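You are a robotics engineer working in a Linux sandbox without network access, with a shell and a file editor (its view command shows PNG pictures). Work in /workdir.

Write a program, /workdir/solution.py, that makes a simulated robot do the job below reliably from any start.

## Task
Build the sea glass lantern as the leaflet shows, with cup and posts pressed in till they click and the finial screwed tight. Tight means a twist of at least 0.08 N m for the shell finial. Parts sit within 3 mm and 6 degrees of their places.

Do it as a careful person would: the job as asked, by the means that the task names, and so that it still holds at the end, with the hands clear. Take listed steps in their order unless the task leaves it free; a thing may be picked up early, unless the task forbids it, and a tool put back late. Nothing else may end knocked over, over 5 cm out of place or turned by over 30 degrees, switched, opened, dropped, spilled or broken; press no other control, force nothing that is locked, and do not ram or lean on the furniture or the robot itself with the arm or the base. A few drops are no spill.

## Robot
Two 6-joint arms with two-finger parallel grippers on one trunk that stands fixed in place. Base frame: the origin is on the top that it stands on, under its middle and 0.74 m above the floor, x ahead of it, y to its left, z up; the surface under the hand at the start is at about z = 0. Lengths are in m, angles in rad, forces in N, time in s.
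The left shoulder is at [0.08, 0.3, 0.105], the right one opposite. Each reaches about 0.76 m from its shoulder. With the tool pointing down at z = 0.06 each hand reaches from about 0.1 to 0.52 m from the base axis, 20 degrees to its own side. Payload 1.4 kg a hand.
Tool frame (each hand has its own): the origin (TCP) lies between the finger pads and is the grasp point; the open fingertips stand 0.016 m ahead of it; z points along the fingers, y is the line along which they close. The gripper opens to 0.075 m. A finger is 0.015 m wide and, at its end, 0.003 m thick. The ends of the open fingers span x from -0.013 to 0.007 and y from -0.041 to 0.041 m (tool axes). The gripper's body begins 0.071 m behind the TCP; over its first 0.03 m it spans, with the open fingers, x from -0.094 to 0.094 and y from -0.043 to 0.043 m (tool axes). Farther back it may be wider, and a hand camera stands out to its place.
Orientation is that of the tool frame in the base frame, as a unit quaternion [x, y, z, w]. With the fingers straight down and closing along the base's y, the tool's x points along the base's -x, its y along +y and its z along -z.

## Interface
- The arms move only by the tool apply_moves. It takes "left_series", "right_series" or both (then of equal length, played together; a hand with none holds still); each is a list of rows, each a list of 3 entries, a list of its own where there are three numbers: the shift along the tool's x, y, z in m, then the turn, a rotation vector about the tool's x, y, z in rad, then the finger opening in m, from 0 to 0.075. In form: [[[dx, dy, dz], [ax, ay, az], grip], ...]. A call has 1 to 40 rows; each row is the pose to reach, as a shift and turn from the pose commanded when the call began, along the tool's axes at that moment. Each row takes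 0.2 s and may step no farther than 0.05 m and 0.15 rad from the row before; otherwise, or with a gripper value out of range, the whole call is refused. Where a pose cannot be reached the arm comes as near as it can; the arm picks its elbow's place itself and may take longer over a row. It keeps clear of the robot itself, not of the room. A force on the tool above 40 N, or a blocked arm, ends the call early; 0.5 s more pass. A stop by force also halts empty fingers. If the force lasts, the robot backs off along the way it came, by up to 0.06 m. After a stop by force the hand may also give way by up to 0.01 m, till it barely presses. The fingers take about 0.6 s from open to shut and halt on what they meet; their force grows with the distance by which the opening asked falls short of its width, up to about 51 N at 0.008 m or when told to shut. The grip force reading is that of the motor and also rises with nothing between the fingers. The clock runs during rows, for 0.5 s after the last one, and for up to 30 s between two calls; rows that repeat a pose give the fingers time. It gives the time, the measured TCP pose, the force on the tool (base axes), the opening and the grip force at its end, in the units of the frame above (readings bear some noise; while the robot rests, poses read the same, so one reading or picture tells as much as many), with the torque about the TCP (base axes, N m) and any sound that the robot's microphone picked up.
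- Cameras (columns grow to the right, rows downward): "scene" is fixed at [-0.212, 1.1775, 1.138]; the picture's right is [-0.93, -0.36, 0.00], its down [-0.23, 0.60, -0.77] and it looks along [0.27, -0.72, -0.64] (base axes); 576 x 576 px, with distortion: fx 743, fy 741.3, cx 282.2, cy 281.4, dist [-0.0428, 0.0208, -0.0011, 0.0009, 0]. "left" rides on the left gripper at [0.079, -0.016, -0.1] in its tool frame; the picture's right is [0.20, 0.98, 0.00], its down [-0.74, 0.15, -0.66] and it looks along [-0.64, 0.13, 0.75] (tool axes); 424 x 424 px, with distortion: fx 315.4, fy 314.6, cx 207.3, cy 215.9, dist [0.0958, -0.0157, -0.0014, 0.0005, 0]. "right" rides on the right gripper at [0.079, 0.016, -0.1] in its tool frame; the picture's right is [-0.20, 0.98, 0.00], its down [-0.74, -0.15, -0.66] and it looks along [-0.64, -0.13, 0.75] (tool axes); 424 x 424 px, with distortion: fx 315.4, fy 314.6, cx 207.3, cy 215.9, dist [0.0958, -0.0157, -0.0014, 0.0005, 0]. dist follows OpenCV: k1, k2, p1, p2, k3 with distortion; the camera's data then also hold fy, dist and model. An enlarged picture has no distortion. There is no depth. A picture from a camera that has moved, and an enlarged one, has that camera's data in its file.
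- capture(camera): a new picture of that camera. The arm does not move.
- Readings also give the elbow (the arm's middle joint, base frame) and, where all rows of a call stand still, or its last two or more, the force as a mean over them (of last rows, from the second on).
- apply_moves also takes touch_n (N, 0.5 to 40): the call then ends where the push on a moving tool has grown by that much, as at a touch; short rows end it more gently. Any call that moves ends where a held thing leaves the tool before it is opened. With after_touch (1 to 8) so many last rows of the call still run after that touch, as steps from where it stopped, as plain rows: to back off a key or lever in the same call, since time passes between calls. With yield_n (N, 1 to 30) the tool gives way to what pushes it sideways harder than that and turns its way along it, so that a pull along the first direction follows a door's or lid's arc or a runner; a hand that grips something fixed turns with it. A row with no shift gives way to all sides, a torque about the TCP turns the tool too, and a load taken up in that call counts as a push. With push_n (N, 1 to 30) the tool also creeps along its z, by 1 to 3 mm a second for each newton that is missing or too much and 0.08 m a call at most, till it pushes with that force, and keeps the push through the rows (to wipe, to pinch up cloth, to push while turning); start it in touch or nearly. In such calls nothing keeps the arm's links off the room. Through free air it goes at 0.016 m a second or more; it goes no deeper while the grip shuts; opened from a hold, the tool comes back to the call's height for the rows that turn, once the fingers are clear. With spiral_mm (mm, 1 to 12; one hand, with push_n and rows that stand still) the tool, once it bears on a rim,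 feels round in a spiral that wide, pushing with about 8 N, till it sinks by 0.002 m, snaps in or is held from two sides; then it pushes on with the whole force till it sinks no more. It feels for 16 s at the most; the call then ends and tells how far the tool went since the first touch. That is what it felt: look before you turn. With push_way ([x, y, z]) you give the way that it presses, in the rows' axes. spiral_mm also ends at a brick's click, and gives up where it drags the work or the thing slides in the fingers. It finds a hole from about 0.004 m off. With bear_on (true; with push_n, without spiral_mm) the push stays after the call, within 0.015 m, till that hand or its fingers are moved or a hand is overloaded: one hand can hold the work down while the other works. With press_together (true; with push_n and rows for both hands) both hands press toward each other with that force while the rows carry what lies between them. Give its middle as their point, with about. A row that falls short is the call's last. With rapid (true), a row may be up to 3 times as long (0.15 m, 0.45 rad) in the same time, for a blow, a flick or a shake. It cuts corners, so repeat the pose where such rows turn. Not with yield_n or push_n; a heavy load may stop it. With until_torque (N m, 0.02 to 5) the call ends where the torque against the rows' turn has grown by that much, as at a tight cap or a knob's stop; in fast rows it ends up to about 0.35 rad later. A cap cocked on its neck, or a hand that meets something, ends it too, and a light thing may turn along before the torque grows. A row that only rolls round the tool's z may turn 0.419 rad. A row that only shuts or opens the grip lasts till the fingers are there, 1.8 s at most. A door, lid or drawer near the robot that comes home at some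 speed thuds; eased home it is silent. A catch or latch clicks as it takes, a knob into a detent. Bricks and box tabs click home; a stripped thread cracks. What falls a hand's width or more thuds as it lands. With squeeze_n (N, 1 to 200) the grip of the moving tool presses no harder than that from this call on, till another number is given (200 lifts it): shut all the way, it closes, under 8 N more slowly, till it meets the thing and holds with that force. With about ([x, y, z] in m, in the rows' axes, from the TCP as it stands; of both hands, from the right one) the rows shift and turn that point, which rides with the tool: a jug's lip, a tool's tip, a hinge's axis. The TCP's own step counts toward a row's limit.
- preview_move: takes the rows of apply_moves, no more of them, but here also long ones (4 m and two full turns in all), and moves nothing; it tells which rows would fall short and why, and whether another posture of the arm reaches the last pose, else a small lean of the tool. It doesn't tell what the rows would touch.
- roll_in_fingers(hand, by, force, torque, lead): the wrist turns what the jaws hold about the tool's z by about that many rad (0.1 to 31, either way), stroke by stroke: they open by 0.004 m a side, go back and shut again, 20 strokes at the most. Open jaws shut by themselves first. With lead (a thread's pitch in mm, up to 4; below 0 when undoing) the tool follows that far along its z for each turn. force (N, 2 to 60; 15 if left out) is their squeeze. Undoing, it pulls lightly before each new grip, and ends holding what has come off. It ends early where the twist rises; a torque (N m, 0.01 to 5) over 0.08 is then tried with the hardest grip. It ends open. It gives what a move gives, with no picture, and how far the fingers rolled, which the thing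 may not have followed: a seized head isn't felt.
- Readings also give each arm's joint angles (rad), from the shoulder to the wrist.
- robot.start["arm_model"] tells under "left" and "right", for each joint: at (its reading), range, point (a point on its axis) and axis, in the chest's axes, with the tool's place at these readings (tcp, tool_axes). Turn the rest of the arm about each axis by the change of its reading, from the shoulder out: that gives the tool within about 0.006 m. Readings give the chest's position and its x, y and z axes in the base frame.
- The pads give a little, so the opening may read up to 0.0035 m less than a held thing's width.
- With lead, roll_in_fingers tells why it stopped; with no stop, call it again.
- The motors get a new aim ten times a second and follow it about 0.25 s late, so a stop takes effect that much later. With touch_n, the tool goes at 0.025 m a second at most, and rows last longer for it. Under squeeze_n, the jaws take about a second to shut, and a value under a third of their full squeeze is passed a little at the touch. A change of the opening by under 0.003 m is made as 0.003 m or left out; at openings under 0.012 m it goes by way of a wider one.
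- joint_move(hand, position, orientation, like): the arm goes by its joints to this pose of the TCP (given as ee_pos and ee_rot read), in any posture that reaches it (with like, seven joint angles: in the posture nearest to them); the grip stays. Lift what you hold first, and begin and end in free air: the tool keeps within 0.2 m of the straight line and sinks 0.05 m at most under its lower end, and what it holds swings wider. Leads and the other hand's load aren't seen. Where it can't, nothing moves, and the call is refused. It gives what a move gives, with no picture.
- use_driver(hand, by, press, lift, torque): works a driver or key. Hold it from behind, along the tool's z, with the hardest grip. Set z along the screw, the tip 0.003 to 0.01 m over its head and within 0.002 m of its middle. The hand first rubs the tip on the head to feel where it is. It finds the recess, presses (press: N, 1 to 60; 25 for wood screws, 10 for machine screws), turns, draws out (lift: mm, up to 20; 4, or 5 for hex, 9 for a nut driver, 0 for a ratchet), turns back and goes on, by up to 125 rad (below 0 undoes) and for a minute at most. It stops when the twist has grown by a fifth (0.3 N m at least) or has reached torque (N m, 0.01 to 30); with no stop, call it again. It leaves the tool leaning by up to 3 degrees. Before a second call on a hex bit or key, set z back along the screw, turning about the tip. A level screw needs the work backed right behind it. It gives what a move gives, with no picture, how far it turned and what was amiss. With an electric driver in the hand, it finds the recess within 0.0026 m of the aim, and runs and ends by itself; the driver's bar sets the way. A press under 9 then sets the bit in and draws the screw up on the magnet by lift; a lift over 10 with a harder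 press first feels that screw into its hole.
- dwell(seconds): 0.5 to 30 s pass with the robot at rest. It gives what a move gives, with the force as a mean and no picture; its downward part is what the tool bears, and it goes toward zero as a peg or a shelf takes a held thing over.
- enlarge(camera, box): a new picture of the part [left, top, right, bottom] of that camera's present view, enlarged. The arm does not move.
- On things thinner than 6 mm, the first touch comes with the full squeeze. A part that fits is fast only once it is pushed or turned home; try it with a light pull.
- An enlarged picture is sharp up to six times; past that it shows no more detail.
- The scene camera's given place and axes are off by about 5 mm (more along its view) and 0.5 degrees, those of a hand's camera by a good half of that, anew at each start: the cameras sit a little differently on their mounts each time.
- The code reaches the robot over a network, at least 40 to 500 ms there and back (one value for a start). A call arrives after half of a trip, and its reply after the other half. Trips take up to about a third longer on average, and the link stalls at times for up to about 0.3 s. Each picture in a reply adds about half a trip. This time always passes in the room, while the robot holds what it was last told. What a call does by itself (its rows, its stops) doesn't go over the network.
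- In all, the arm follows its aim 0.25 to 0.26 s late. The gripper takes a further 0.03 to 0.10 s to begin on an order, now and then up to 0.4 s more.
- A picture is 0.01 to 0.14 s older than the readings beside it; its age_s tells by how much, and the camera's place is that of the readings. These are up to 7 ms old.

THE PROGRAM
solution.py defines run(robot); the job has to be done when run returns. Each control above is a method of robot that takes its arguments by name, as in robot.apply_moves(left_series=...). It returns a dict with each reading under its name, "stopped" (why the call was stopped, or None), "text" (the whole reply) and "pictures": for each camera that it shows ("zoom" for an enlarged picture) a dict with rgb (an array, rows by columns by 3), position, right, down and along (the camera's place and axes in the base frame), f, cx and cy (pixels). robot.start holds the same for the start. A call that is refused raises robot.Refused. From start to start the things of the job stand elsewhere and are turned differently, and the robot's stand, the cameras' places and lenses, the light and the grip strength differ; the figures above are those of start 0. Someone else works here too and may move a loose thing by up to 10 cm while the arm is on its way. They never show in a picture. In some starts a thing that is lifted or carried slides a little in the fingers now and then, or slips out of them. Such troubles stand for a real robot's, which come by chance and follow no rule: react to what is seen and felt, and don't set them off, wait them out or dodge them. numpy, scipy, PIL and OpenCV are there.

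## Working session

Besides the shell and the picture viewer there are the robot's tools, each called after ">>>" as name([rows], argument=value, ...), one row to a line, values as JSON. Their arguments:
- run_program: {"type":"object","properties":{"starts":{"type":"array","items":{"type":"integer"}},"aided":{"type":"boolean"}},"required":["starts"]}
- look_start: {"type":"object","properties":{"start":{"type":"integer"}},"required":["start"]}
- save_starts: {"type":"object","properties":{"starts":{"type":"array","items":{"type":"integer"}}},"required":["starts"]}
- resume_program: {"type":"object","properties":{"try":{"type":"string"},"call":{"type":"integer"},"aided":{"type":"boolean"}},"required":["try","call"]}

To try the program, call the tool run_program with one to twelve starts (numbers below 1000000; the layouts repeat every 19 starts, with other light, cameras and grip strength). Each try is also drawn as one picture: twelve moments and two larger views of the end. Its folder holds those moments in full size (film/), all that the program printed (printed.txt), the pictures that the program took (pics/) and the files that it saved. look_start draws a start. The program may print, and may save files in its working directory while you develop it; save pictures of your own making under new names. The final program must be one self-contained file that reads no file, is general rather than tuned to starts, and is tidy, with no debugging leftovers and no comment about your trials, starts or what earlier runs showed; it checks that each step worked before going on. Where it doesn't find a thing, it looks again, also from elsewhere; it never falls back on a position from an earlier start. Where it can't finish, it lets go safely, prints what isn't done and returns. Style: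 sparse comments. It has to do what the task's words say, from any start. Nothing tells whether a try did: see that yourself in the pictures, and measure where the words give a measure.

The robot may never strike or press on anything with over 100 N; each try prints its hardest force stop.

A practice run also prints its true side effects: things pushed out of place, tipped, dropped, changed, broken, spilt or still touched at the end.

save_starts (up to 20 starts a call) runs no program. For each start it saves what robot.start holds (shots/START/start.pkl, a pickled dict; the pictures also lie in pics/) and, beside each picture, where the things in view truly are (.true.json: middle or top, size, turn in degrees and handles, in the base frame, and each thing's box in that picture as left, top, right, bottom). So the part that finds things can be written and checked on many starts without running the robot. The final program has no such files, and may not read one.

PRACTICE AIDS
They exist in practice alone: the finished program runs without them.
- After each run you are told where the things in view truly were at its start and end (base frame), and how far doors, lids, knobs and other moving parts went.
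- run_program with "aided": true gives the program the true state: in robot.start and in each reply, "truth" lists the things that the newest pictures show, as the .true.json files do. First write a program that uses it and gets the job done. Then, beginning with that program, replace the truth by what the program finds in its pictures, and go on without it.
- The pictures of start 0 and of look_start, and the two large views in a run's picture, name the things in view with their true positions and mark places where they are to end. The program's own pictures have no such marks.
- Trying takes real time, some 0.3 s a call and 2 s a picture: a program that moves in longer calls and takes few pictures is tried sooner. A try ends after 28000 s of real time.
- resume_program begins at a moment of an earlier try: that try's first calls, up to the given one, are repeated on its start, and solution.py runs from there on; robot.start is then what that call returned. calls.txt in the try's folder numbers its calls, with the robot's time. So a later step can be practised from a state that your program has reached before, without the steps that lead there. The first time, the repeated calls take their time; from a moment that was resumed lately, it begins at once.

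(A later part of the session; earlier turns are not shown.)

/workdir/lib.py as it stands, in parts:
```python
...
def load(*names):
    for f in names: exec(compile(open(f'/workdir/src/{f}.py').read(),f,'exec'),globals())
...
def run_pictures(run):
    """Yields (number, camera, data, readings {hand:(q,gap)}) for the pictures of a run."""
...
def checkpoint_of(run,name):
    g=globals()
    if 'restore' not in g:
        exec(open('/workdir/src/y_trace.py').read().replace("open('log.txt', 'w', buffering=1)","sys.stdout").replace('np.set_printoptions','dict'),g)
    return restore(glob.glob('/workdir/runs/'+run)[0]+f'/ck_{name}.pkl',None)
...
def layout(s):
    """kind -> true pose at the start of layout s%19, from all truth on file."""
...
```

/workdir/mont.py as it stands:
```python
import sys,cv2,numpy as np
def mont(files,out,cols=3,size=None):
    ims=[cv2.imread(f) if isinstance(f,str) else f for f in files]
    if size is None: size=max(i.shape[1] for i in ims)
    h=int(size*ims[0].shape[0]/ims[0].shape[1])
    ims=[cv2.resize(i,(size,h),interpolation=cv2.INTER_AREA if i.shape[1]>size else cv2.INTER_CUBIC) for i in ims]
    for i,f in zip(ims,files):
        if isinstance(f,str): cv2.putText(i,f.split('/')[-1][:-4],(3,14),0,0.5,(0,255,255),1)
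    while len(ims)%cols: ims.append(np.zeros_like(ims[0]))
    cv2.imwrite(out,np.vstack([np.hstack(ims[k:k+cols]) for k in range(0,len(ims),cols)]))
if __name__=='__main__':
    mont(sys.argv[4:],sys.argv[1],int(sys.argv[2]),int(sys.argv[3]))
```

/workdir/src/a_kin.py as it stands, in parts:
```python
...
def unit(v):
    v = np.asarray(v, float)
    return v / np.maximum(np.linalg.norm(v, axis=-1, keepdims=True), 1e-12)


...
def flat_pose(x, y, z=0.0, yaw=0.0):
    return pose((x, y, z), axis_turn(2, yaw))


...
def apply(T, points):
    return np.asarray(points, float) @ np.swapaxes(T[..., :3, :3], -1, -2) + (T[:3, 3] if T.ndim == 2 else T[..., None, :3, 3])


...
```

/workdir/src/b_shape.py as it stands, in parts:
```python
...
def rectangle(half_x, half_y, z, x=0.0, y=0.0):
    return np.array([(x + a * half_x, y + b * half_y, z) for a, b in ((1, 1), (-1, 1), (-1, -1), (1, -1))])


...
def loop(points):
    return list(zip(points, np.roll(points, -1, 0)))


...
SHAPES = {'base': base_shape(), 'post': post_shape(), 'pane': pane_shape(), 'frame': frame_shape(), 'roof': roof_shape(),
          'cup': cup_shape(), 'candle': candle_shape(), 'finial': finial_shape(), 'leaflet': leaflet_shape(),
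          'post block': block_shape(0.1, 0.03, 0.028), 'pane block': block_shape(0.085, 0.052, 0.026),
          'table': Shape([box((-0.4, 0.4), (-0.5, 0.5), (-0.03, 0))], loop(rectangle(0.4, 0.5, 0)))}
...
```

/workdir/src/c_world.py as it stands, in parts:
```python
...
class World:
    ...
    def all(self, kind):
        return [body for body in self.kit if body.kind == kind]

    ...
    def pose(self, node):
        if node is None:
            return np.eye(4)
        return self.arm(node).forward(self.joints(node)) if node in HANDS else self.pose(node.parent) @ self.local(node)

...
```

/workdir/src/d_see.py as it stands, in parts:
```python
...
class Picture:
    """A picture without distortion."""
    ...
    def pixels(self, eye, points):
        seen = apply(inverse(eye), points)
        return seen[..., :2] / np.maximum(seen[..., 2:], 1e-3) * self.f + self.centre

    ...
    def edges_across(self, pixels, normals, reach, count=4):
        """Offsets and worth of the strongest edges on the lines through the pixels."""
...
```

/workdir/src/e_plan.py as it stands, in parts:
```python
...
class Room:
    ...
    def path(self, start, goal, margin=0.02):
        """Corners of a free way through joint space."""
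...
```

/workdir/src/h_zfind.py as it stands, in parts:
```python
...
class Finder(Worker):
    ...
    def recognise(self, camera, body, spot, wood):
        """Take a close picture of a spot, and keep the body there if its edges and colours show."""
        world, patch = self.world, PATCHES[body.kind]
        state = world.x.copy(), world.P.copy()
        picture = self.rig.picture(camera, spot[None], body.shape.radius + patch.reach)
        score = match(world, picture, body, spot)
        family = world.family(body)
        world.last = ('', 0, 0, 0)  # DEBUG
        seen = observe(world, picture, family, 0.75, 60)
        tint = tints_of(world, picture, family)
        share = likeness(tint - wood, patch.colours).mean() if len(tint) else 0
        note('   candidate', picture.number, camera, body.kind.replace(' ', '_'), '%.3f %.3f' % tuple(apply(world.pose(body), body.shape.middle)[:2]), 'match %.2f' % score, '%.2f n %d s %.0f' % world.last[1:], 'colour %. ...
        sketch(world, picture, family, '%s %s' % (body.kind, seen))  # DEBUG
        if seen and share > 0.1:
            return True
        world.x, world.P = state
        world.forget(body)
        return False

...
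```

>>> run_program(starts=[19,20,21,22,23,24,26,27])

```text
start 19: the program ran to its end; ended at 107 s after 51 calls; force stops 0; side effects: none; picture: runs/019_start19/film.png
truly, at the start (base frame, m): lantern base middle [0.213, 0.05, 0.017], turned 94.0 degrees; sea glass pane middle [0.327, -0.299, 0.057], turned -26.0 degrees; sea glass pane middle [0.292, -0.371, 0.057], turned -26.0 degrees; sea glass pane middle [0.31, -0.335, 0.057], turned -26.0 degrees; sea glass pane middle [0.275, -0.407, 0.057], turned -26.0 degrees; votive candle middle [0.386, 0.297, 0.025], turned 121.0 degrees; top frame middle [0.193, 0.246, 0.006], turned 1.0 degrees; lantern roof middle [0.216, -0.125, 0.03], turned -54.0 degrees; corner post middle [0.413, 0.197, 0.07], turned -90.0 degrees; corner post middle [0.413, 0.147, 0.07], turned -90.0 degrees; corner post middle [0.413, 0.097, 0.07], turned -90.0 degrees; corner post middle [0.413, 0.047, 0.07], turned -90.0 degrees; candle cup middle [0.445, -0.032, 0.012], turned 79.0 degrees; shell finial middle [0.441, -0.13, 0.014], turned 75.0 degrees; pane block middle [0.301, -0.353, 0.013], turned -116.0 degrees; post block middle [0.413, 0.122, 0.014], turned -90.0 degrees
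truly, at the end (base frame, m): lantern base middle [0.213, 0.05, 0.017], turned 94.0 degrees; sea glass pane middle [0.327, -0.299, 0.057], turned -26.0 degrees; sea glass pane middle [0.292, -0.371, 0.057], turned -26.0 degrees; sea glass pane middle [0.31, -0.335, 0.057], turned -26.0 degrees; sea glass pane middle [0.275, -0.407, 0.057], turned -26.0 degrees; votive candle middle [0.386, 0.297, 0.025], turned 121.0 degrees; top frame middle [0.193, 0.246, 0.006], turned 1.0 degrees; lantern roof middle [0.216, -0.125, 0.03], turned -54.0 degrees; corner post middle [0.413, 0.197, 0.07], turned -90.0 degrees; corner post middle [0.413, 0.147, 0.07], turned -90.0 degrees; corner post middle [0.413, 0.097, 0.07], turned -90.0 degrees; corner post middle [0.413, 0.047, 0.07], turned -90.0 degrees; candle cup middle [0.445, -0.032, 0.012], turned 79.0 degrees; shell finial middle [0.441, -0.13, 0.014], turned 75.0 degrees; pane block middle [0.301, -0.353, 0.013], turned -116.0 degrees; post block middle [0.413, 0.122, 0.014], turned -90.0 degrees

start 20: the program ran to its end; ended at 256 s after 130 calls; force stops 0; side effects: none; picture: runs/019_start20/film.png
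truly, at the start (base frame, m): lantern base middle [0.331, -0.098, 0.017], turned -101.0 degrees; sea glass pane middle [0.449, -0.323, 0.057], turned 1.0 degrees; sea glass pane middle [0.451, -0.403, 0.057], turned 1.0 degrees; sea glass pane middle [0.45, -0.363, 0.057], turned 1.0 degrees; sea glass pane middle [0.452, -0.443, 0.057], turned 1.0 degrees; votive candle middle [0.317, 0.035, 0.025], turned -177.0 degrees; top frame middle [0.294, 0.229, 0.006], turned 45.0 degrees; lantern roof middle [0.322, -0.347, 0.03], turned 0.0 degrees; corner post middle [0.461, 0.186, 0.07], turned -100.0 degrees; corner post middle [0.453, 0.137, 0.07], turned -100.0 degrees; corner post middle [0.444, 0.088, 0.07], turned -100.0 degrees; corner post middle [0.435, 0.039, 0.07], turned -100.0 degrees; candle cup middle [0.152, 0.011, 0.012], turned 44.0 degrees; shell finial middle [0.315, -0.475, 0.014], turned 107.0 degrees; post block middle [0.448, 0.112, 0.014], turned -100.0 degrees; pane block middle [0.451, -0.383, 0.013], turned -89.0 degrees
truly, at the end (base frame, m): lantern base middle [0.331, -0.098, 0.017], turned -101.0 degrees; sea glass pane middle [0.449, -0.323, 0.057], turned 1.0 degrees; sea glass pane middle [0.45, -0.363, 0.057], turned 1.0 degrees; votive candle middle [0.317, 0.035, 0.025], turned -177.0 degrees; top frame middle [0.294, 0.229, 0.006], turned 45.0 degrees; lantern roof middle [0.322, -0.347, 0.03], turned 0.0 degrees; corner post middle [0.461, 0.186, 0.07], turned -100.0 degrees; corner post middle [0.453, 0.137, 0.07], turned -100.0 degrees; corner post middle [0.444, 0.088, 0.07], turned -100.0 degrees; corner post middle [0.435, 0.039, 0.07], turned -100.0 degrees; candle cup middle [0.152, 0.011, 0.012], turned 44.0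 degrees; shell finial middle [0.315, -0.475, 0.014], turned 107.0 degrees; lantern leaflet middle [0.619, -0.09, 0.133], turned -90.0 degrees; post block middle [0.448, 0.112, 0.014], turned -100.0 degrees; pane block middle [0.451, -0.383, 0.013], turned -89.0 degrees; wick bar middle [0.48, 0.58, 0.007], turned -90.0 degrees

start 21: the program ran to its end; ended at 118 s after 60 calls; force stops 0; side effects: none; picture: runs/019_start21/film.png
truly, at the start (base frame, m): lantern base middle [0.203, -0.104, 0.017], turned 6.0 degrees; sea glass pane middle [0.421, -0.287, 0.057], turned 13.0 degrees; sea glass pane middle [0.439, -0.365, 0.057], turned 13.0 degrees; sea glass pane middle [0.43, -0.326, 0.057], turned 13.0 degrees; sea glass pane middle [0.448, -0.404, 0.057], turned 13.0 degrees; votive candle middle [0.24, 0.032, 0.025], turned -134.0 degrees; top frame middle [0.201, 0.213, 0.006], turned 83.0 degrees; lantern roof middle [0.183, -0.277, 0.03], turned -173.0 degrees; corner post middle [0.377, 0.188, 0.07], turned -100.0 degrees; corner post middle [0.369, 0.139, 0.07], turned -100.0 degrees; corner post middle [0.36, 0.09, 0.07], turned -100.0 degrees; corner post middle [0.352, 0.04, 0.07], turned -100.0 degrees; candle cup middle [0.408, -0.159, 0.012], turned 162.0 degrees; shell finial middle [0.317, -0.3, 0.014], turned -106.0 degrees; pane block middle [0.435, -0.345, 0.013], turned -77.0 degrees; post block middle [0.364, 0.114, 0.014], turned -100.0 degrees
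truly, at the end (base frame, m): lantern base middle [0.203, -0.104, 0.017], turned 6.0 degrees; sea glass pane middle [0.421, -0.287, 0.057], turned 13.0 degrees; sea glass pane middle [0.439, -0.365, 0.057], turned 13.0 degrees; sea glass pane middle [0.43, -0.326, 0.057], turned 13.0 degrees; sea glass pane middle [0.448, -0.404, 0.057], turned 13.0 degrees; votive candle middle [0.24, 0.032, 0.025], turned -134.0 degrees; top frame middle [0.201, 0.213, 0.006], turned 83.0 degrees; lantern roof middle [0.183, -0.277, 0.03], turned -173.0 degrees; corner post middle [0.377, 0.188, 0.07], turned -100.0 degrees; corner post middle [0.369, 0.139, 0.07], turned -100.0 degrees; corner post middle [0.36, 0.09, 0.07], turned -100.0 degrees; corner post middle [0.352, 0.04, 0.07], turned -100.0 degrees; candle cup middle [0.408, -0.159, 0.012], turned 162.0 degrees; shell finial middle [0.317, -0.3, 0.014], turned -106.0 degrees; post block middle [0.364, 0.114, 0.014], turned -100.0 degrees; pane block middle [0.435, -0.345, 0.013], turned -77.0 degrees

start 22: the program ran to its end; ended at 123 s after 45 calls; force stops 0; side effects: none; picture: runs/019_start22/film.png
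truly, at the start (base frame, m): lantern base middle [0.184, -0.022, 0.017], turned -82.0 degrees; sea glass pane middle [0.425, -0.232, 0.057], turned -9.0 degrees; sea glass pane middle [0.412, -0.311, 0.057], turned -9.0 degrees; sea glass pane middle [0.419, -0.271, 0.057], turned -9.0 degrees; sea glass pane middle [0.406, -0.35, 0.057], turned -9.0 degrees; votive candle middle [0.16, 0.22, 0.025], turned 99.0 degrees; top frame middle [0.219, 0.346, 0.006], turned 151.0 degrees; lantern roof middle [0.402, -0.033, 0.03], turned 85.0 degrees; corner post middle [0.456, 0.254, 0.07], turned -109.0 degrees; corner post middle [0.44, 0.206, 0.07], turned -109.0 degrees; corner post middle [0.424, 0.159, 0.07], turned -109.0 degrees; corner post middle [0.408, 0.111, 0.07], turned -109.0 degrees; candle cup middle [0.292, 0.125, 0.012], turned -119.0 degrees; shell finial middle [0.292, -0.211, 0.014], turned -61.0 degrees; pane block middle [0.416, -0.291, 0.013], turned -99.0 degrees; post block middle [0.432, 0.182, 0.014], turned -109.0 degrees
truly, at the end (base frame, m): lantern base middle [0.184, -0.022, 0.017], turned -82.0 degrees; sea glass pane middle [0.425, -0.232, 0.057], turned -9.0 degrees; sea glass pane middle [0.412, -0.311, 0.057], turned -9.0 degrees; sea glass pane middle [0.419, -0.271, 0.057], turned -9.0 degrees; sea glass pane middle [0.406, -0.35, 0.057], turned -9.0 degrees; votive candle middle [0.16, 0.22, 0.025], turned 99.0 degrees; top frame middle [0.219, 0.346, 0.006], turned 151.0 degrees; lantern roof middle [0.402, -0.033, 0.03], turned 85.0 degrees; corner post middle [0.456, 0.254, 0.07], turned -109.0 degrees; corner post middle [0.44, 0.206, 0.07], turned -109.0 degrees; corner post middle [0.424, 0.159, 0.07], turned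 -109.0 degrees; corner post middle [0.408, 0.111, 0.07], turned -109.0 degrees; candle cup middle [0.292, 0.125, 0.012], turned -119.0 degrees; shell finial middle [0.292, -0.211, 0.014], turned -61.0 degrees; pane block middle [0.416, -0.291, 0.013], turned -99.0 degrees; post block middle [0.432, 0.182, 0.014], turned -109.0 degrees

start 23: the program ran to its end; ended at 107 s after 71 calls; force stops 0; side effects: none; picture: runs/019_start23/film.png
truly, at the start (base frame, m): lantern base middle [0.259, -0.081, 0.017], turned -131.0 degrees; sea glass pane middle [0.442, -0.192, 0.057], turned -1.0 degrees; sea glass pane middle [0.44, -0.272, 0.057], turned -1.0 degrees; sea glass pane middle [0.441, -0.232, 0.057], turned -1.0 degrees; sea glass pane middle [0.439, -0.312, 0.057], turned -1.0 degrees; votive candle middle [0.241, 0.094, 0.025], turned -68.0 degrees; top frame middle [0.218, 0.315, 0.006], turned -3.0 degrees; lantern roof middle [0.282, -0.287, 0.03], turned -2.0 degrees; corner post middle [0.407, 0.208, 0.07], turned -83.0 degrees; corner post middle [0.412, 0.158, 0.07], turned -83.0 degrees; corner post middle [0.418, 0.109, 0.07], turned -83.0 degrees; corner post middle [0.424, 0.059, 0.07], turned -83.0 degrees; candle cup middle [0.442, -0.044, 0.012], turned 89.0 degrees; shell finial middle [0.475, -0.465, 0.014], turned -96.0 degrees; pane block middle [0.44, -0.252, 0.013], turned -91.0 degrees; post block middle [0.415, 0.134, 0.014], turned -83.0 degrees
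truly, at the end (base frame, m): lantern base middle [0.259, -0.081, 0.017], turned -131.0 degrees; sea glass pane middle [0.442, -0.192, 0.057], turned -1.0 degrees; sea glass pane middle [0.44, -0.272, 0.057], turned -1.0 degrees; sea glass pane middle [0.441, -0.232, 0.057], turned -1.0 degrees; sea glass pane middle [0.439, -0.312, 0.057], turned -1.0 degrees; votive candle middle [0.241, 0.094, 0.025], turned -68.0 degrees; top frame middle [0.218, 0.315, 0.006], turned -3.0 degrees; lantern roof middle [0.282, -0.287, 0.03], turned -2.0 degrees; corner post middle [0.407, 0.208, 0.07], turned -83.0 degrees; corner post middle [0.424, 0.059, 0.07], turned -83.0 degrees; candle cup middle [0.442, -0.044, 0.012], turned 89.0 degrees; shell finial middle [0.475, -0.465, 0.014], turned -96.0 degrees; pane block middle [0.44, -0.252, 0.013], turned -91.0 degrees; post block middle [0.415, 0.134, 0.014], turned -83.0 degrees; lantern leaflet middle [0.613, -0.094, 0.133], turned -89.0 degrees

start 24: the program ran to its end; ended at 115 s after 55 calls; force stops 0; side effects: none; picture: runs/019_start24/film.png
truly, at the start (base frame, m): lantern base middle [0.248, -0.122, 0.017], turned 23.0 degrees; sea glass pane middle [0.391, -0.284, 0.057], turned -9.0 degrees; sea glass pane middle [0.378, -0.362, 0.057], turned -9.0 degrees; sea glass pane middle [0.385, -0.323, 0.057], turned -9.0 degrees; sea glass pane middle [0.372, -0.402, 0.057], turned -9.0 degrees; votive candle middle [0.351, 0.052, 0.025], turned 4.0 degrees; top frame middle [0.185, 0.19, 0.006], turned -77.0 degrees; lantern roof middle [0.211, -0.364, 0.03], turned 100.0 degrees; corner post middle [0.34, 0.293, 0.07], turned -97.0 degrees; corner post middle [0.334, 0.244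, 0.07], turned -97.0 degrees; corner post middle [0.323, 0.144, 0.07], turned -97.0 degrees; candle cup middle [0.442, -0.099, 0.012], turned 3.0 degrees; shell finial middle [0.222, -0.502, 0.014], turned -14.0 degrees; pane block middle [0.381, -0.343, 0.013], turned -99.0 degrees; post block middle [0.332, 0.219, 0.014], turned -97.0 degrees; lantern leaflet middle [0.603, -0.112, 0.133], turned -88.0 degrees
truly, at the end (base frame, m): lantern base middle [0.248, -0.122, 0.017], turned 23.0 degrees; sea glass pane middle [0.391, -0.284, 0.057], turned -9.0 degrees; sea glass pane middle [0.378, -0.362, 0.057], turned -9.0 degrees; sea glass pane middle [0.385, -0.323, 0.057], turned -9.0 degrees; sea glass pane middle [0.372, -0.402, 0.057], turned -9.0 degrees; votive candle middle [0.351, 0.052, 0.025], turned 4.0 degrees; top frame middle [0.185, 0.19, 0.006], turned -77.0 degrees; lantern roof middle [0.211, -0.364, 0.03], turned 100.0 degrees; corner post middle [0.34, 0.293, 0.07], turned -97.0 degrees; corner post middle [0.334, 0.244, 0.07], turned -97.0 degrees; corner post middle [0.329, 0.194, 0.07], turned -97.0 degrees; corner post middle [0.323, 0.144, 0.07], turned -97.0 degrees; candle cup middle [0.442, -0.099, 0.012], turned 3.0 degrees; shell finial middle [0.222, -0.502, 0.014], turned -14.0 degrees; post block middle [0.332, 0.219, 0.014], turned -97.0 degrees; pane block middle [0.381, -0.343, 0.013], turned -99.0 degrees

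start 26: the program ran to its end; ended at 132 s after 47 calls; force stops 0; side effects: none; picture: runs/019_start26/film.png
truly, at the start (base frame, m): lantern base middle [0.158, -0.079, 0.017], turned -10.0 degrees; sea glass pane middle [0.366, -0.308, 0.057], turned 6.0 degrees; sea glass pane middle [0.374, -0.388, 0.057], turned 6.0 degrees; sea glass pane middle [0.37, -0.348, 0.057], turned 6.0 degrees; sea glass pane middle [0.378, -0.428, 0.057], turned 6.0 degrees; votive candle middle [0.509, 0.174, 0.025], turned -62.0 degrees; top frame middle [0.187, 0.149, 0.006], turned -48.0 degrees; lantern roof middle [0.23, -0.299, 0.03], turned 10.0 degrees; corner post middle [0.393, 0.286, 0.07], turned -100.0 degrees; corner post middle [0.384, 0.237, 0.07], turned -100.0 degrees; corner post middle [0.376, 0.188, 0.07], turned -100.0 degrees; corner post middle [0.368, 0.138, 0.07], turned -100.0 degrees; candle cup middle [0.424, 0.023, 0.012], turned 92.0 degrees; shell finial middle [0.356, -0.176, 0.014], turned -21.0 degrees; pane block middle [0.372, -0.368, 0.013], turned -84.0 degrees; post block middle [0.38, 0.212, 0.014], turned -100.0 degrees
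truly, at the end (base frame, m): lantern base middle [0.158, -0.079, 0.017], turned -10.0 degrees; sea glass pane middle [0.366, -0.308, 0.057], turned 6.0 degrees; sea glass pane middle [0.374, -0.388, 0.057], turned 6.0 degrees; sea glass pane middle [0.37, -0.348, 0.057], turned 6.0 degrees; sea glass pane middle [0.378, -0.428, 0.057], turned 6.0 degrees; votive candle middle [0.509, 0.174, 0.025], turned -62.0 degrees; top frame middle [0.187, 0.149, 0.006], turned -48.0 degrees; lantern roof middle [0.23, -0.299, 0.03], turned 10.0 degrees; corner post middle [0.393, 0.286, 0.07], turned -100.0 degrees; corner post middle [0.384, 0.237, 0.07], turned -100.0 degrees; corner post middle [0.376, 0.188, 0.07], turned -100.0 degrees; corner post middle [0.368, 0.138, 0.07], turned -100.0 degrees; candle cup middle [0.424, 0.023, 0.012], turned 92.0 degrees; shell finial middle [0.356, -0.176, 0.014], turned -21.0 degrees; pane block middle [0.372, -0.368, 0.013], turned -84.0 degrees; post block middle [0.38, 0.212, 0.014], turned -100.0 degrees

start 27: the program ran to its end; ended at 110 s after 55 calls; force stops 0; side effects: none; picture: runs/019_start27/film.png
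truly, at the start (base frame, m): lantern base middle [0.335, -0.05, 0.017], turned -3.0 degrees; sea glass pane middle [0.451, -0.305, 0.057], turned -9.0 degrees; sea glass pane middle [0.438, -0.384, 0.057], turned -9.0 degrees; sea glass pane middle [0.445, -0.344, 0.057], turned -9.0 degrees; sea glass pane middle [0.432, -0.423, 0.057], turned -9.0 degrees; votive candle middle [0.481, 0.247, 0.025], turned 5.0 degrees; top frame middle [0.22, 0.228, 0.006], turned 104.0 degrees; lantern roof middle [0.292, -0.278, 0.03], turned -94.0 degrees; corner post middle [0.401, 0.293, 0.07], turned -98.0 degrees; corner post middle [0.394, 0.244, 0.07], turned -98.0 degrees; corner post middle [0.387, 0.194, 0.07], turned -98.0 degrees; corner post middle [0.38, 0.145, 0.07], turned -98.0 degrees; shell finial middle [0.113, -0.186, 0.014], turned -25.0 degrees; pane block middle [0.441, -0.364, 0.013], turned -99.0 degrees; post block middle [0.391, 0.219, 0.014], turned -98.0 degrees; thumb nut middle [0.545, 0.51, 0.008], turned 90.0 degrees
truly, at the end (base frame, m): lantern base middle [0.337, 0.04, 0.017], turned -2.0 degrees; sea glass pane middle [0.451, -0.305, 0.057], turned -9.0 degrees; sea glass pane middle [0.438, -0.384, 0.057], turned -9.0 degrees; sea glass pane middle [0.445, -0.344, 0.057], turned -9.0 degrees; sea glass pane middle [0.432, -0.423, 0.057], turned -9.0 degrees; votive candle middle [0.481, 0.247, 0.025], turned 5.0 degrees; top frame middle [0.22, 0.228, 0.006], turned 104.0 degrees; lantern roof middle [0.292, -0.278, 0.03], turned -94.0 degrees; corner post middle [0.401, 0.293, 0.07], turned -98.0 degrees; corner post middle [0.394, 0.244, 0.07], turned -98.0 degrees; corner post middle [0.387, 0.194, 0.07], turned -98.0 degrees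; corner post middle [0.38, 0.145, 0.07], turned -98.0 degrees; candle cup middle [0.473, -0.111, 0.012], turned -20.0 degrees; shell finial middle [0.113, -0.186, 0.014], turned -25.0 degrees; post block middle [0.391, 0.219, 0.014], turned -98.0 degrees; pane block middle [0.441, -0.364, 0.013], turned -99.0 degrees
```

```bash
cd /workdir && cat > t_surv.py <<'E'
exec(open('lib.py').read())
for run in sorted(glob.glob(f'runs/{sys.argv[1]}_start*'),key=lambda r:int(r.split('start')[-1])):
    s=int(run.split('start')[-1]); L=layout(s); out=''; blue=[]; cand=[]
    lines=open(run+'/log.txt').read().split('\n')
    for l in lines:
        l=l.split()
        if len(l)>2 and l[1]=='found':
            kind=l[2].replace('_',' ')
            if kind=='pane': blue.append(l[-1])
            if kind in L: out+=' %s %.0f'%(kind[:4]+kind[5:6],1000*np.linalg.norm(apply(L[kind],SHAPES[kind].middle)[:2]-np.array(l[3:5],float)))
            elif kind=='leaflet': out+=' leaf(%s,%s,%s)'%(l[3],l[4],l[6])
        if len(l)>2 and l[1]=='candidate':
            kind=l[4].replace('_',' '); T=L.get(kind,flat_pose(.61,-.05)); d=np.linalg.norm(apply(T,SHAPES[kind].middle)[:2]-np.array(l[5:7],float))
            cand.append((kind,d<(0.05 if kind!='leaflet' else .1),l))
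    print(s,out,blue,'explore',sum(' explore' in l for l in lines),'cand',len(cand),[l for l in lines if 'table' in l or 'FAILED' in l],lines[-2][:5])
    if len(sys.argv)>2:
        for kind,near,l in cand:
            if (near!=(l[-1]=='True')) or sys.argv[2]=='all': print('    ','near' if near else 'FAR ',' '.join(l[2:]))
E
python3 t_surv.py 019 bad
```

```text
19  leaf(0.5859,-0.0868,-1.1) base 0 roof 1 paneb 5 postb 3 fram 1 cande 409 cup 4 finil 6 ['-266', '-238', '186', '319'] explore 0 cand 16 ['  84 table table 0.88 n109 s23 [330.65 -89.97   0.  ] 0.0005404762564900077 -0.5899730999117535']   85 
     near 3 scene roof 0.243 -0.142 match 0.83 0.73 n 406 s 2 colour 0.85 False
     FAR  16 left candle 0.223 -0.076 match 0.77 0.84 n 166 s 8 colour 0.67 True
20  leaf(0.6352,-0.0783,5.8) base 3 roof 3 paneb 3 postb 129 fram 502 cande 3 cup 4 finil 4 ['-807', '-812', '793', '1226'] explore 16 cand 50 [' 113 table table 0.84 n105 s1 [329.89  -4.44   0.  ] 0.0008281088785187517 -0.5044434055086129']  205 
     FAR  33 left frame 0.580 -0.179 match 0.48 0.77 n 48 s 5 colour 0.68 True
     FAR  38 left post_block 0.575 0.136 match 0.68 0.88 n 138 s 11 colour 0.41 True
     near 68 right leaflet 0.620 -0.136 match 0.77 0.42 n 65 s 9 colour 0.43 False
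21  leafe 40 base 0 roof 1 paneb 2 postb 50 fram 1 cande 1 cup 2 finil 2 ['-287', '-263', '391', '748'] explore 4 cand 22 ['  71 table table 0.84 n87 s3 [ 328.79 -106.5     0.  ] -0.0014391681999550985 -0.606501710262908']   97 
     near 12 left post_block 0.345 0.156 match 0.44 0.64 n 104 s 2 colour 0.16 False
22  leaf(0.5696,-0.0426,0.3) base 1 roof 1 paneb 2 postb 1 fram 1 cande 1 cup 0 finil 2 ['-113', '-191', '161', '189'] explore 0 cand 11 ['  93 table table 1.00 n90 s1 [329.01 -40.33   0.  ] -0.0015505595519736959 -0.5403334679530849']   95 
23  leafe 4 base 1 roof 1 paneb 1 postb 1 fram 1 cande 1 cup 1 finil 4 ['-721', '-606', '687', '667'] explore 0 cand 38 [' 107 table table 0.62 n110 s13 [326.6  -77.79   0.  ] -0.014074446955263317 -0.5777878172410763']  108 
24  leafe 34 base 2 roof 5 paneb 4 postb 2 fram 2 cande 1 cup 2 finil 7 ['-359', '-214', '270', '335'] explore 0 cand 21 ['  97 table table 0.98 n177 s4 [329.16 -88.63   0.  ] 0.004383474958726458 -0.5886288784128473']   98 
     near 17 left candle 0.371 0.051 match 0.49 0.00 n 0 s 0 colour 0.00 None
26  leaf(0.5473,-0.0943,5.4) base 1 roof 3 paneb 3 postb 2 fram 0 cande 3 cup 1 finil 2 ['-132', '-116', '30', '253'] explore 0 cand 13 ['  97 table table 0.95 n164 s2 [329.8  -88.06   0.  ] 0.0036016044339353473 -0.5880636576608368']   98 
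27  leaf(0.5814,-0.0828,0.6) base 0 roof 2 paneb 1 postb 1 fram 2 cande 2 cup 1 finil 2 ['-108', '-88', '186', '307'] explore 0 cand 21 ['  92 table table 0.97 n184 s2 [327.75 -88.5    0.  ] -0.001719831225819548 -0.5885014155331547']   93 
```

```bash
cd /workdir && python3 t_surv.py 019 all | grep -v "^[0-9]" | sort -k4,4 -k1,1 -s | awk '{print $1,$2,$3,$4,$8,$9,$11,$13,$15,$16}' | column -c 200
```

```text
bash: column: command not found
```

```bash
cd /workdir && cat > sv2.py <<'E'
import sys,glob,cv2,os
from mont import mont
ims=[]
for a in sys.argv[4:]:
    s,idx=a.split(':')
    for i in idx.split(','):
        r=[int(i)] if '-' not in i else range(int(i.split('-')[0]),int(i.split('-')[1])+1)
        for i in r:
            f=f'runs/{sys.argv[1]}_start{s}/s{i:03d}.jpg'
            if os.path.exists(f):
                im=cv2.imread(f); cv2.putText(im,'s'+s,(3,32),0,0.5,(0,255,255),1); ims.append(im)
mont(ims,'pics/v.png',int(sys.argv[2]),int(sys.argv[3]))
E
grep -h "True$" runs/019_start2[0146]/log.txt | grep -E "leaflet|post_block"; python3 sv2.py 019 4 400 19:3,16 20:1,2,33,38,68 21:1,12 24:1 26:1 22:1
```

```text
  61    candidate 38 left post_block 0.575 0.136 match 0.68 0.88 n 138 s 11 colour 0.41 True
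 205    candidate 80 right leaflet 0.635 -0.078 match 0.66 0.80 n 84 s 19 colour 0.88 True
   7    candidate 1 scene leaflet 0.573 -0.057 match 0.77 0.89 n 107 s 6 colour 0.81 True
  97    candidate 37 left post_block 0.356 0.065 match 0.52 0.86 n 418 s 1 colour 0.51 True
   7    candidate 1 scene leaflet 0.583 -0.145 match 0.69 0.85 n 137 s 2 colour 0.77 True
  17    candidate 6 scene post_block 0.331 0.200 match 0.74 0.99 n 466 s 3 colour 0.59 True
   8    candidate 1 scene leaflet 0.545 -0.113 match 0.67 0.79 n 119 s 8 colour 0.80 True
  17    candidate 5 scene post_block 0.379 0.215 match 0.75 0.99 n 810 s 10 colour 0.55 True
```

View /workdir/pics/v.png

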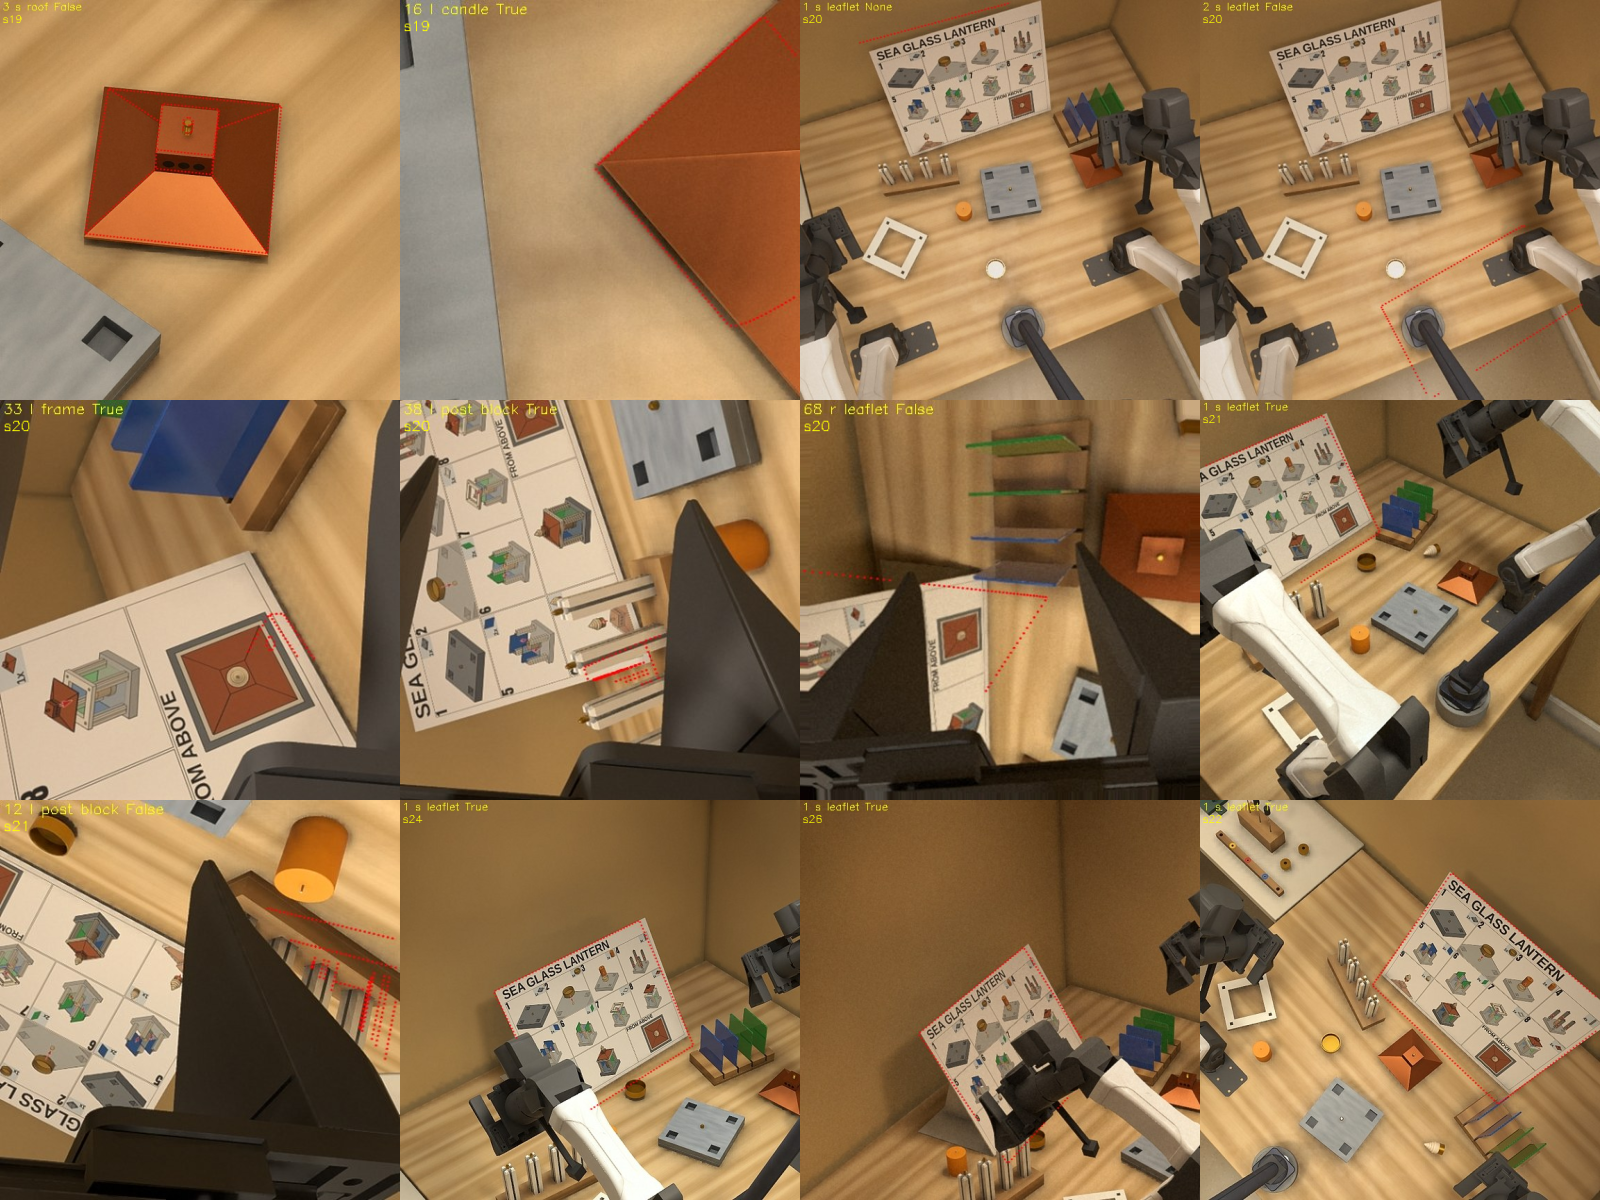

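```bash
cd /workdir && cat > t_leaf.py <<'E'
exec(open('lib.py').read())
import json
from scipy.optimize import minimize
for f in glob.glob('shots/*/pics/*.true.json'):
    for t in json.load(open(f))['things']:
        if 'leaflet' in t['name']: print(f,t)
for s in range(19,28):
    if s==25: continue
    w=checkpoint_of(f'019_start{s}','survey').world
    n,cam,d,st=next(run_pictures(f'019_start{s}')); pic=Picture(cam,d); eye=w.pose(w.cameras['scene'])
    T=w.pose(w.all('table') and w.table or w.all('leaflet')[0])
    im=pic.rgb[...,::-1].copy()
    pickle.dump((pic.rgb,pic.f,pic.centre,eye),open(f'/tmp/leaf{s}.pkl','wb'))
    cv2.imwrite(f'/tmp/leaf{s}.png',im)
E
python3 t_leaf.py; python3 t_surv.py 019 all | grep -v "^[0-9]" | sort -k4,4 -k1,1 -s | awk '$1=="near"{print $4,substr($3,1,1),$8,$9,$11,$13,$15,substr($16,1,1)}' | paste - - - - -
```

```text
shots/5/pics/000_scene.true.json {'name': 'lantern leaflet', 'centre': [0.603, -0.112, 0.133], 'size': [0.42, 0.193, 0.265], 'yaw': -88.0, 'tilt': 0, 'foot_top_z': [0.0, 0.265], 'box': [96, 102, 320, 309]}
shots/5/pics/000_right.true.json {'name': 'lantern leaflet', 'centre': [0.603, -0.112, 0.133], 'size': [0.42, 0.193, 0.265], 'yaw': -88.0, 'tilt': 0, 'foot_top_z': [0.0, 0.265], 'box': [204, 175, 431, 399]}
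shots/5/pics/000_left.true.json {'name': 'lantern leaflet', 'centre': [0.603, -0.112, 0.133], 'size': [0.42, 0.193, 0.265], 'yaw': -88.0, 'tilt': 0, 'foot_top_z': [0.0, 0.265]}
shots/11/pics/000_scene.true.json {'name': 'lantern leaflet', 'centre': [0.616, 0.019, 0.133], 'size': [0.42, 0.193, 0.265], 'yaw': -90.0, 'tilt': 0, 'foot_top_z': [0.0, 0.265], 'box': [70, 63, 281, 289]}
shots/11/pics/000_right.true.json {'name': 'lantern leaflet', 'centre': [0.616, 0.019, 0.133], 'size': [0.42, 0.193, 0.265], 'yaw': -90.0, 'tilt': 0, 'foot_top_z': [0.0, 0.265], 'box': [321, 248, 428, 334]}
shots/11/pics/000_left.true.json {'name': 'lantern leaflet', 'centre': [0.616, 0.019, 0.133], 'size': [0.42, 0.193, 0.265], 'yaw': -90.0, 'tilt': 0, 'foot_top_z': [0.0, 0.265], 'box': [-13, 195, 121, 329]}
base s 0.88 0.77 446 31 0.91 T	base s 0.90 1.00 444 1 0.90 T	base s 0.88 0.92 427 5 0.83 T	base s 0.83 0.99 401 16 0.95 T	base s 0.81 0.98 360 3 0.82 T
base s 0.88 0.85 414 38 0.83 T	base s 0.40 0.99 82 5 0.45 T	base s 0.78 0.94 126 3 0.82 T	candle s 0.93 1.00 130 1 0.78 T	candle s 0.97 0.98 191 3 0.87 T
candle s 1.00 1.00 123 3 0.89 T	candle r 0.62 1.00 129 3 0.88 T	candle l 0.49 0.00 0 0 0.00 N	candle l 0.89 0.99 199 1 0.85 T	candle s 0.89 1.00 78 0 0.88 T
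candle s 0.88 0.95 100 0 0.88 T	cup s 0.88 0.95 203 3 0.88 T	cup l 0.83 0.98 153 0 0.58 T	cup s 0.94 0.94 234 0 0.84 T	cup s 1.00 0.97 185 0 0.39 T
cup s 0.92 0.97 209 0 0.85 T	cup l 0.69 0.94 239 1 0.81 T	cup s 0.74 0.84 70 0 0.87 T	cup l 0.59 0.95 287 1 0.82 T	finial s 0.75 0.88 121 0 0.74 T
finial l 0.77 0.97 200 1 0.88 T	finial s 0.76 0.91 116 0 0.77 T	finial s 0.74 0.83 96 0 0.85 T	finial l 0.61 0.88 108 0 0.67 T	finial s 0.77 0.94 84 0 0.78 T
finial l 0.68 0.85 151 1 0.70 T	finial l 0.71 0.93 189 1 0.72 T	frame l 0.54 0.90 125 0 0.78 T	frame r 0.60 0.99 161 0 0.69 T	frame s 0.88 0.93 440 1 0.71 T
frame r 0.84 0.99 236 0 0.60 T	frame s 0.60 0.93 102 0 0.71 T	frame s 0.75 0.86 229 1 0.63 T	frame s 0.91 0.90 379 1 0.61 T	leaflet s 0.75 0.77 193 4 0.81 T
leaflet r 0.77 0.42 65 9 0.43 F	leaflet r 0.66 0.80 84 19 0.88 T	leaflet s 0.77 0.89 107 6 0.81 T	leaflet s 0.75 0.82 180 5 0.77 T	leaflet l 0.58 0.95 64 6 0.80 T
leaflet s 0.69 0.85 137 2 0.77 T	leaflet s 0.67 0.79 119 8 0.80 T	leaflet s 0.72 0.83 118 10 0.84 T	pane_block s 0.79 0.96 590 51 0.58 T	pane_block s 0.79 0.93 470 3 0.75 T
pane_block s 0.80 0.97 598 3 0.82 T	pane_block s 0.79 0.97 522 5 0.41 T	pane_block s 0.79 0.92 570 5 0.82 T	pane_block s 0.78 0.95 558 35 0.80 T	pane_block s 0.74 0.94 520 38 0.85 T
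pane_block s 0.76 0.89 462 21 0.88 T	post_block s 0.63 0.97 677 25 0.54 T	post_block l 0.44 0.64 104 2 0.16 F	post_block l 0.52 0.86 418 1 0.51 T	post_block s 0.66 0.98 738 12 0.65 T
post_block l 0.70 0.99 385 3 0.56 T	post_block s 0.74 0.99 466 3 0.59 T	post_block s 0.75 0.99 810 10 0.55 T	post_block s 0.67 0.97 704 11 0.61 T	roof s 0.83 0.73 406 2 0.85 F
roof l 0.59 0.89 207 1 0.77 T	roof s 0.65 0.93 333 2 0.73 T	roof s 0.81 0.96 373 1 0.79 T	roof s 0.86 0.98 435 10 0.92 T	roof s 0.82 0.97 359 6 0.79 T
roof s 0.74 0.90 242 6 0.72 T	roof s 0.81 0.86 259 9 0.70 T	roof s 0.74 0.85 216 15 0.84 T		
```

```bash
cd /workdir && cat > t_leaf.py <<'E'
exec(open('lib.py').read())
from scipy.optimize import minimize
TR={20:(0.619,-0.09,0),23:(0.613,-0.094,1),24:(0.603,-0.112,2)}
D=[]
for s in TR:
    w=checkpoint_of(f'019_start{s}','survey').world
    n,cam,d,st=next(run_pictures(f'019_start{s}')); pic=Picture(cam,d); eye=w.pose(w.cameras['scene'])
    D.append((pic,eye,flat_pose(*TR[s][:2],0,np.radians(TR[s][2]))))
def sheet(p): return np.array([(p[0],p[4],p[1]),(p[0],-p[4],p[1]),(p[2],-p[4],p[3]),(p[2],p[4],p[3])])
p=np.array([-0.0965,0,0.0376,0.265,0.21]); ims=[]
for pic,eye,T in D:
    im=pic.rgb[...,::-1].copy(); px=pic.pixels(eye,apply(T,sheet(p)))
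    cv2.polylines(im,[np.round(px*16).astype(np.int32)],True,(0,0,255),1,cv2.LINE_AA,4); 
    px2=pic.pixels(eye,apply(T,rectangle(0.0965,0.21,0))); cv2.polylines(im,[np.round(px2*16).astype(np.int32)],True,(255,0,0),1,cv2.LINE_AA,4)
    lo=np.maximum(px.min(0)-40,0).astype(int); h=int(np.ptp(px,axis=0).max()+80); ims.append(im[lo[1]:lo[1]+h,lo[0]:lo[0]+h])
mont(ims,'pics/v.png',3,600)
E
python3 t_leaf.py
```

```text
(no output)
```

View /workdir/pics/v.png

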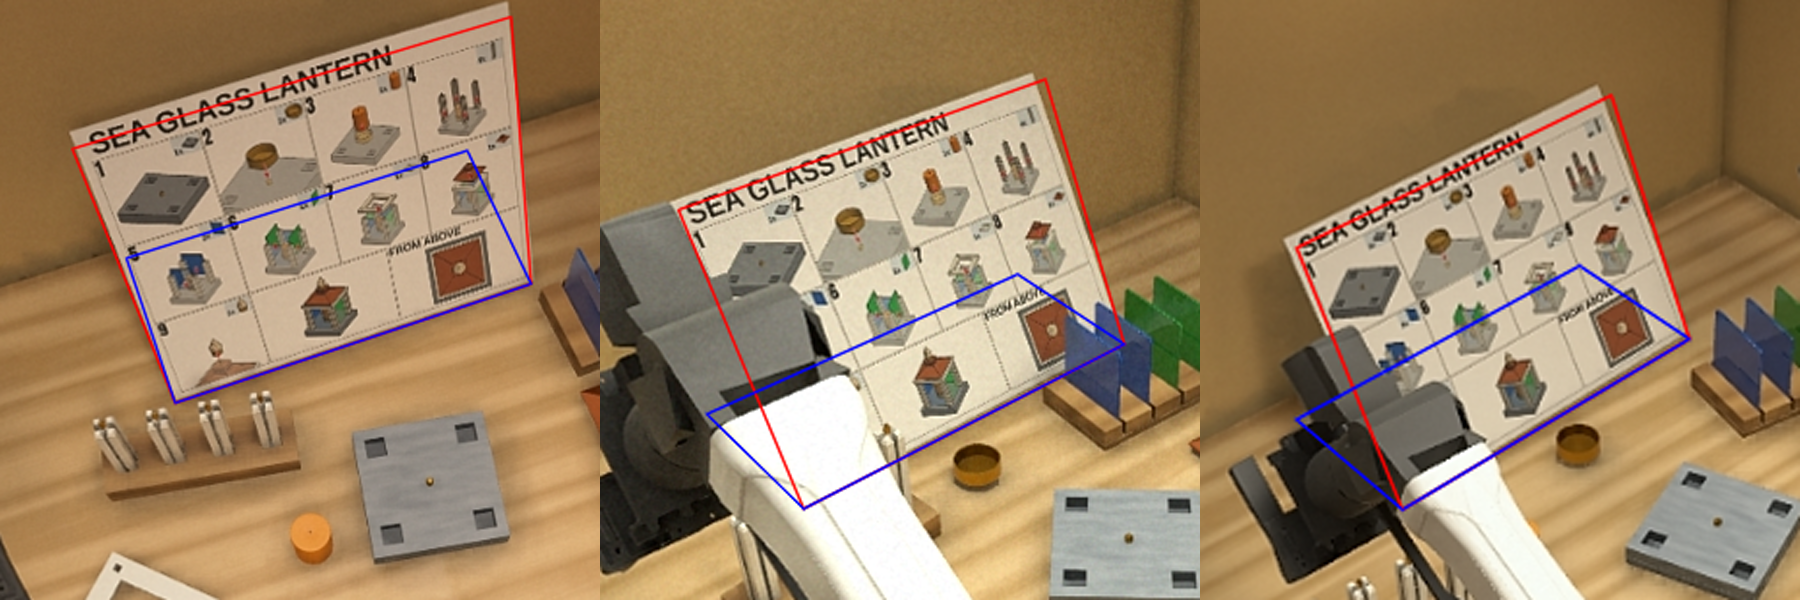

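```bash
cd /workdir && cat >> t_leaf.py <<'E'
def score(p):
    tot=0
    for pic,eye,T in D:
        px=pic.pixels(eye,apply(T,sheet(p)))
        for a,b in loop(px):
            pts=np.linspace(a,b,60); n=unit(b-a)[::-1]*(-1,1)
            o,wv=pic.edges_across(pts,np.tile(n,(60,1)),6); tot+=(wv*np.exp(-o**2/4)).max(1).sum()
    return -tot
r=minimize(lambda v:score(v/1000),np.array([-96.5,0.5,55,265,210.]),method='Nelder-Mead',options=dict(initial_simplex=np.array([-96.5,0.5,55,265,210.])+np.vstack([np.zeros(5),4*np.eye(5)]),xatol=0.2,fatol=0.5)); print(r.x,r.fun)
for x in (45,50,55,60): print(x,score(np.array([-96.5,0,x,265,210.])/1000))
E
python3 t_leaf.py
```

```text
[-96.6143   7.3789  56.3805 265.7281 208.0976] -520.1967456172597
45 -337.34568989130884
50 -342.9303747207146
55 -409.7611252400969
60 -408.02433800809024
```

```bash
cd /workdir && grep -vE "seeds|found" runs/019_start27/log.txt | cut -c1-110 | awk '{$1=$1};1' | paste - - | head -50; grep -h " see " runs/019_start*/log.txt | grep NO | wc -l;  grep -h " see " runs/019_start*/log.txt | grep OK | wc -l
```

```text
7 candidate 1 scene leaflet 0.572 -0.085 match 0.72 0.83 n 118 s 10 colour 0.84 True	9 candidate 2 scene base 0.321 -0.050 match 0.78 0.94 n 126 s 3 colour 0.82 True
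10 candidate 3 scene roof 0.281 -0.274 match 0.74 0.85 n 216 s 15 colour 0.84 True	13 candidate 4 scene pane_block 0.435 -0.360 match 0.76 0.89 n 462 s 21 colour 0.88 True
16 candidate 5 scene post_block 0.386 0.224 match 0.67 0.97 n 704 s 11 colour 0.61 True	17 candidate 6 scene frame 0.215 0.233 match 0.91 0.90 n 379 s 1 colour 0.61 True
19 candidate 7 scene candle 0.478 0.252 match 0.88 0.95 n 100 s 0 colour 0.88 True	20 candidate 8 scene cup 0.693 0.453 match 0.21 0.23 n 190 s 1 colour 0.94 False
21 candidate 9 scene cup 0.417 0.452 match 0.31 0.36 n 212 s 2 colour 0.81 False	23 candidate 10 scene finial 0.691 0.440 match 0.27 0.19 n 101 s 0 colour 0.90 False
25 candidate 11 scene finial 0.411 0.443 match 0.31 0.33 n 94 s 1 colour 0.88 False	30 see 12 left base 1.00 n236 s2 OK
30 candidate 13 left cup 0.241 -0.055 match 0.39 0.28 n 240 s 0 colour 0.03 False	32 candidate 14 left finial 0.255 -0.068 match 0.42 0.14 n 156 s 1 colour 0.49 False
32 calibrate left [ 4.38 5.21 -3.93 31.26 23.89 -4.46]	37 see 15 left base 0.97 n219 s4 OK
38 candidate 16 left cup 0.473 -0.111 match 0.59 0.95 n 287 s 1 colour 0.82 True	39 candidate 17 left finial 0.244 0.003 match 0.29 0.00 n 18 s 2 colour 0.18 False
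40 candidate 18 left finial 0.316 -0.118 match 0.31 0.00 n 0 s 0 colour 0.12 None	40 calibrate left [ -1.44 -0.64 -1.18 9.63 -12.7 -2.75]
43 see 19 left frame 0.90 n326 s1 OK	44 candidate 20 left finial 0.063 0.225 match 0.36 0.36 n 203 s 15 colour 0.21 False
45 candidate 21 left finial 0.088 0.375 match 0.33 0.31 n 134 s 2 colour 0.15 False	45 calibrate left [ 0.52 0.43 0.87 1.04 -3.22 0.04]
50 see 22 left base 0.95 n178 s1 OK	50 see 22 left pane block 0.93 n113 s5 OK
51 candidate 23 left finial 0.241 -0.038 match 0.28 0.14 n 140 s 1 colour 0.34 False	52 candidate 24 left finial 0.470 -0.063 match 0.51 0.31 n 168 s 1 colour 0.09 False
52 calibrate left [ 0.65 -0.08 0.44 -0.54 -3.51 1.37]	56 see 25 left base 0.99 n229 s2 OK
56 see 25 left pane block 1.00 n171 s5 OK	57 candidate 26 left finial 0.113 -0.187 match 0.71 0.93 n 189 s 1 colour 0.72 True
57 calibrate left [ 0.08 0.12 1.07 -3.83 -2.41 -3.68]	60 see 27 left post block 0.95 n370 s8 OK
60 see 27 left frame 0.83 n312 s2 OK	60 calibrate left [-0.36 0.15 0.29 -8.5 1.93 -0.02]
68 see 28 right base 0.97 n238 s0 OK	68 calibrate right [-2.32 -0.79 -0.19 10.72 8.35 -5. ]
73 see 29 right base 0.95 n261 s1 OK	73 calibrate right [-0.67 -1.23 -0.64 -1.36 -0.69 2.69]
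76 see 30 right roof 0.95 n234 s1 OK	76 calibrate right [-0.02 -0.8 0.06 -4.67 -4.05 0.95]
82 see 31 right base 0.91 n229 s1 OK	82 see 31 right post block 0.97 n157 s2 OK
82 calibrate right [ 0.66 0.56 -0.12 2.93 2.26 -0.65]	85 see 32 right base 0.42 n248 s12 NO
85 again base 0.49 n246 s1 False	85 calibrate right [0. 0. 0. 0. 0. 0.]
88 see 33 right roof 0.93 n232 s1 OK	88 calibrate right [-0.39 -0.17 -0.96 -2.66 3.8 0.88]
92 table table 0.97 n184 s2 [327.75 -88.5 0. ] -0.001719831225819548 -0.5885014155331547	93 see 35 scene pane block 0.97 n116 s1 OK
93 see 35 scene post block 0.89 n251 s1 OK	93 CHECKPOINT survey call 55
7
179
```

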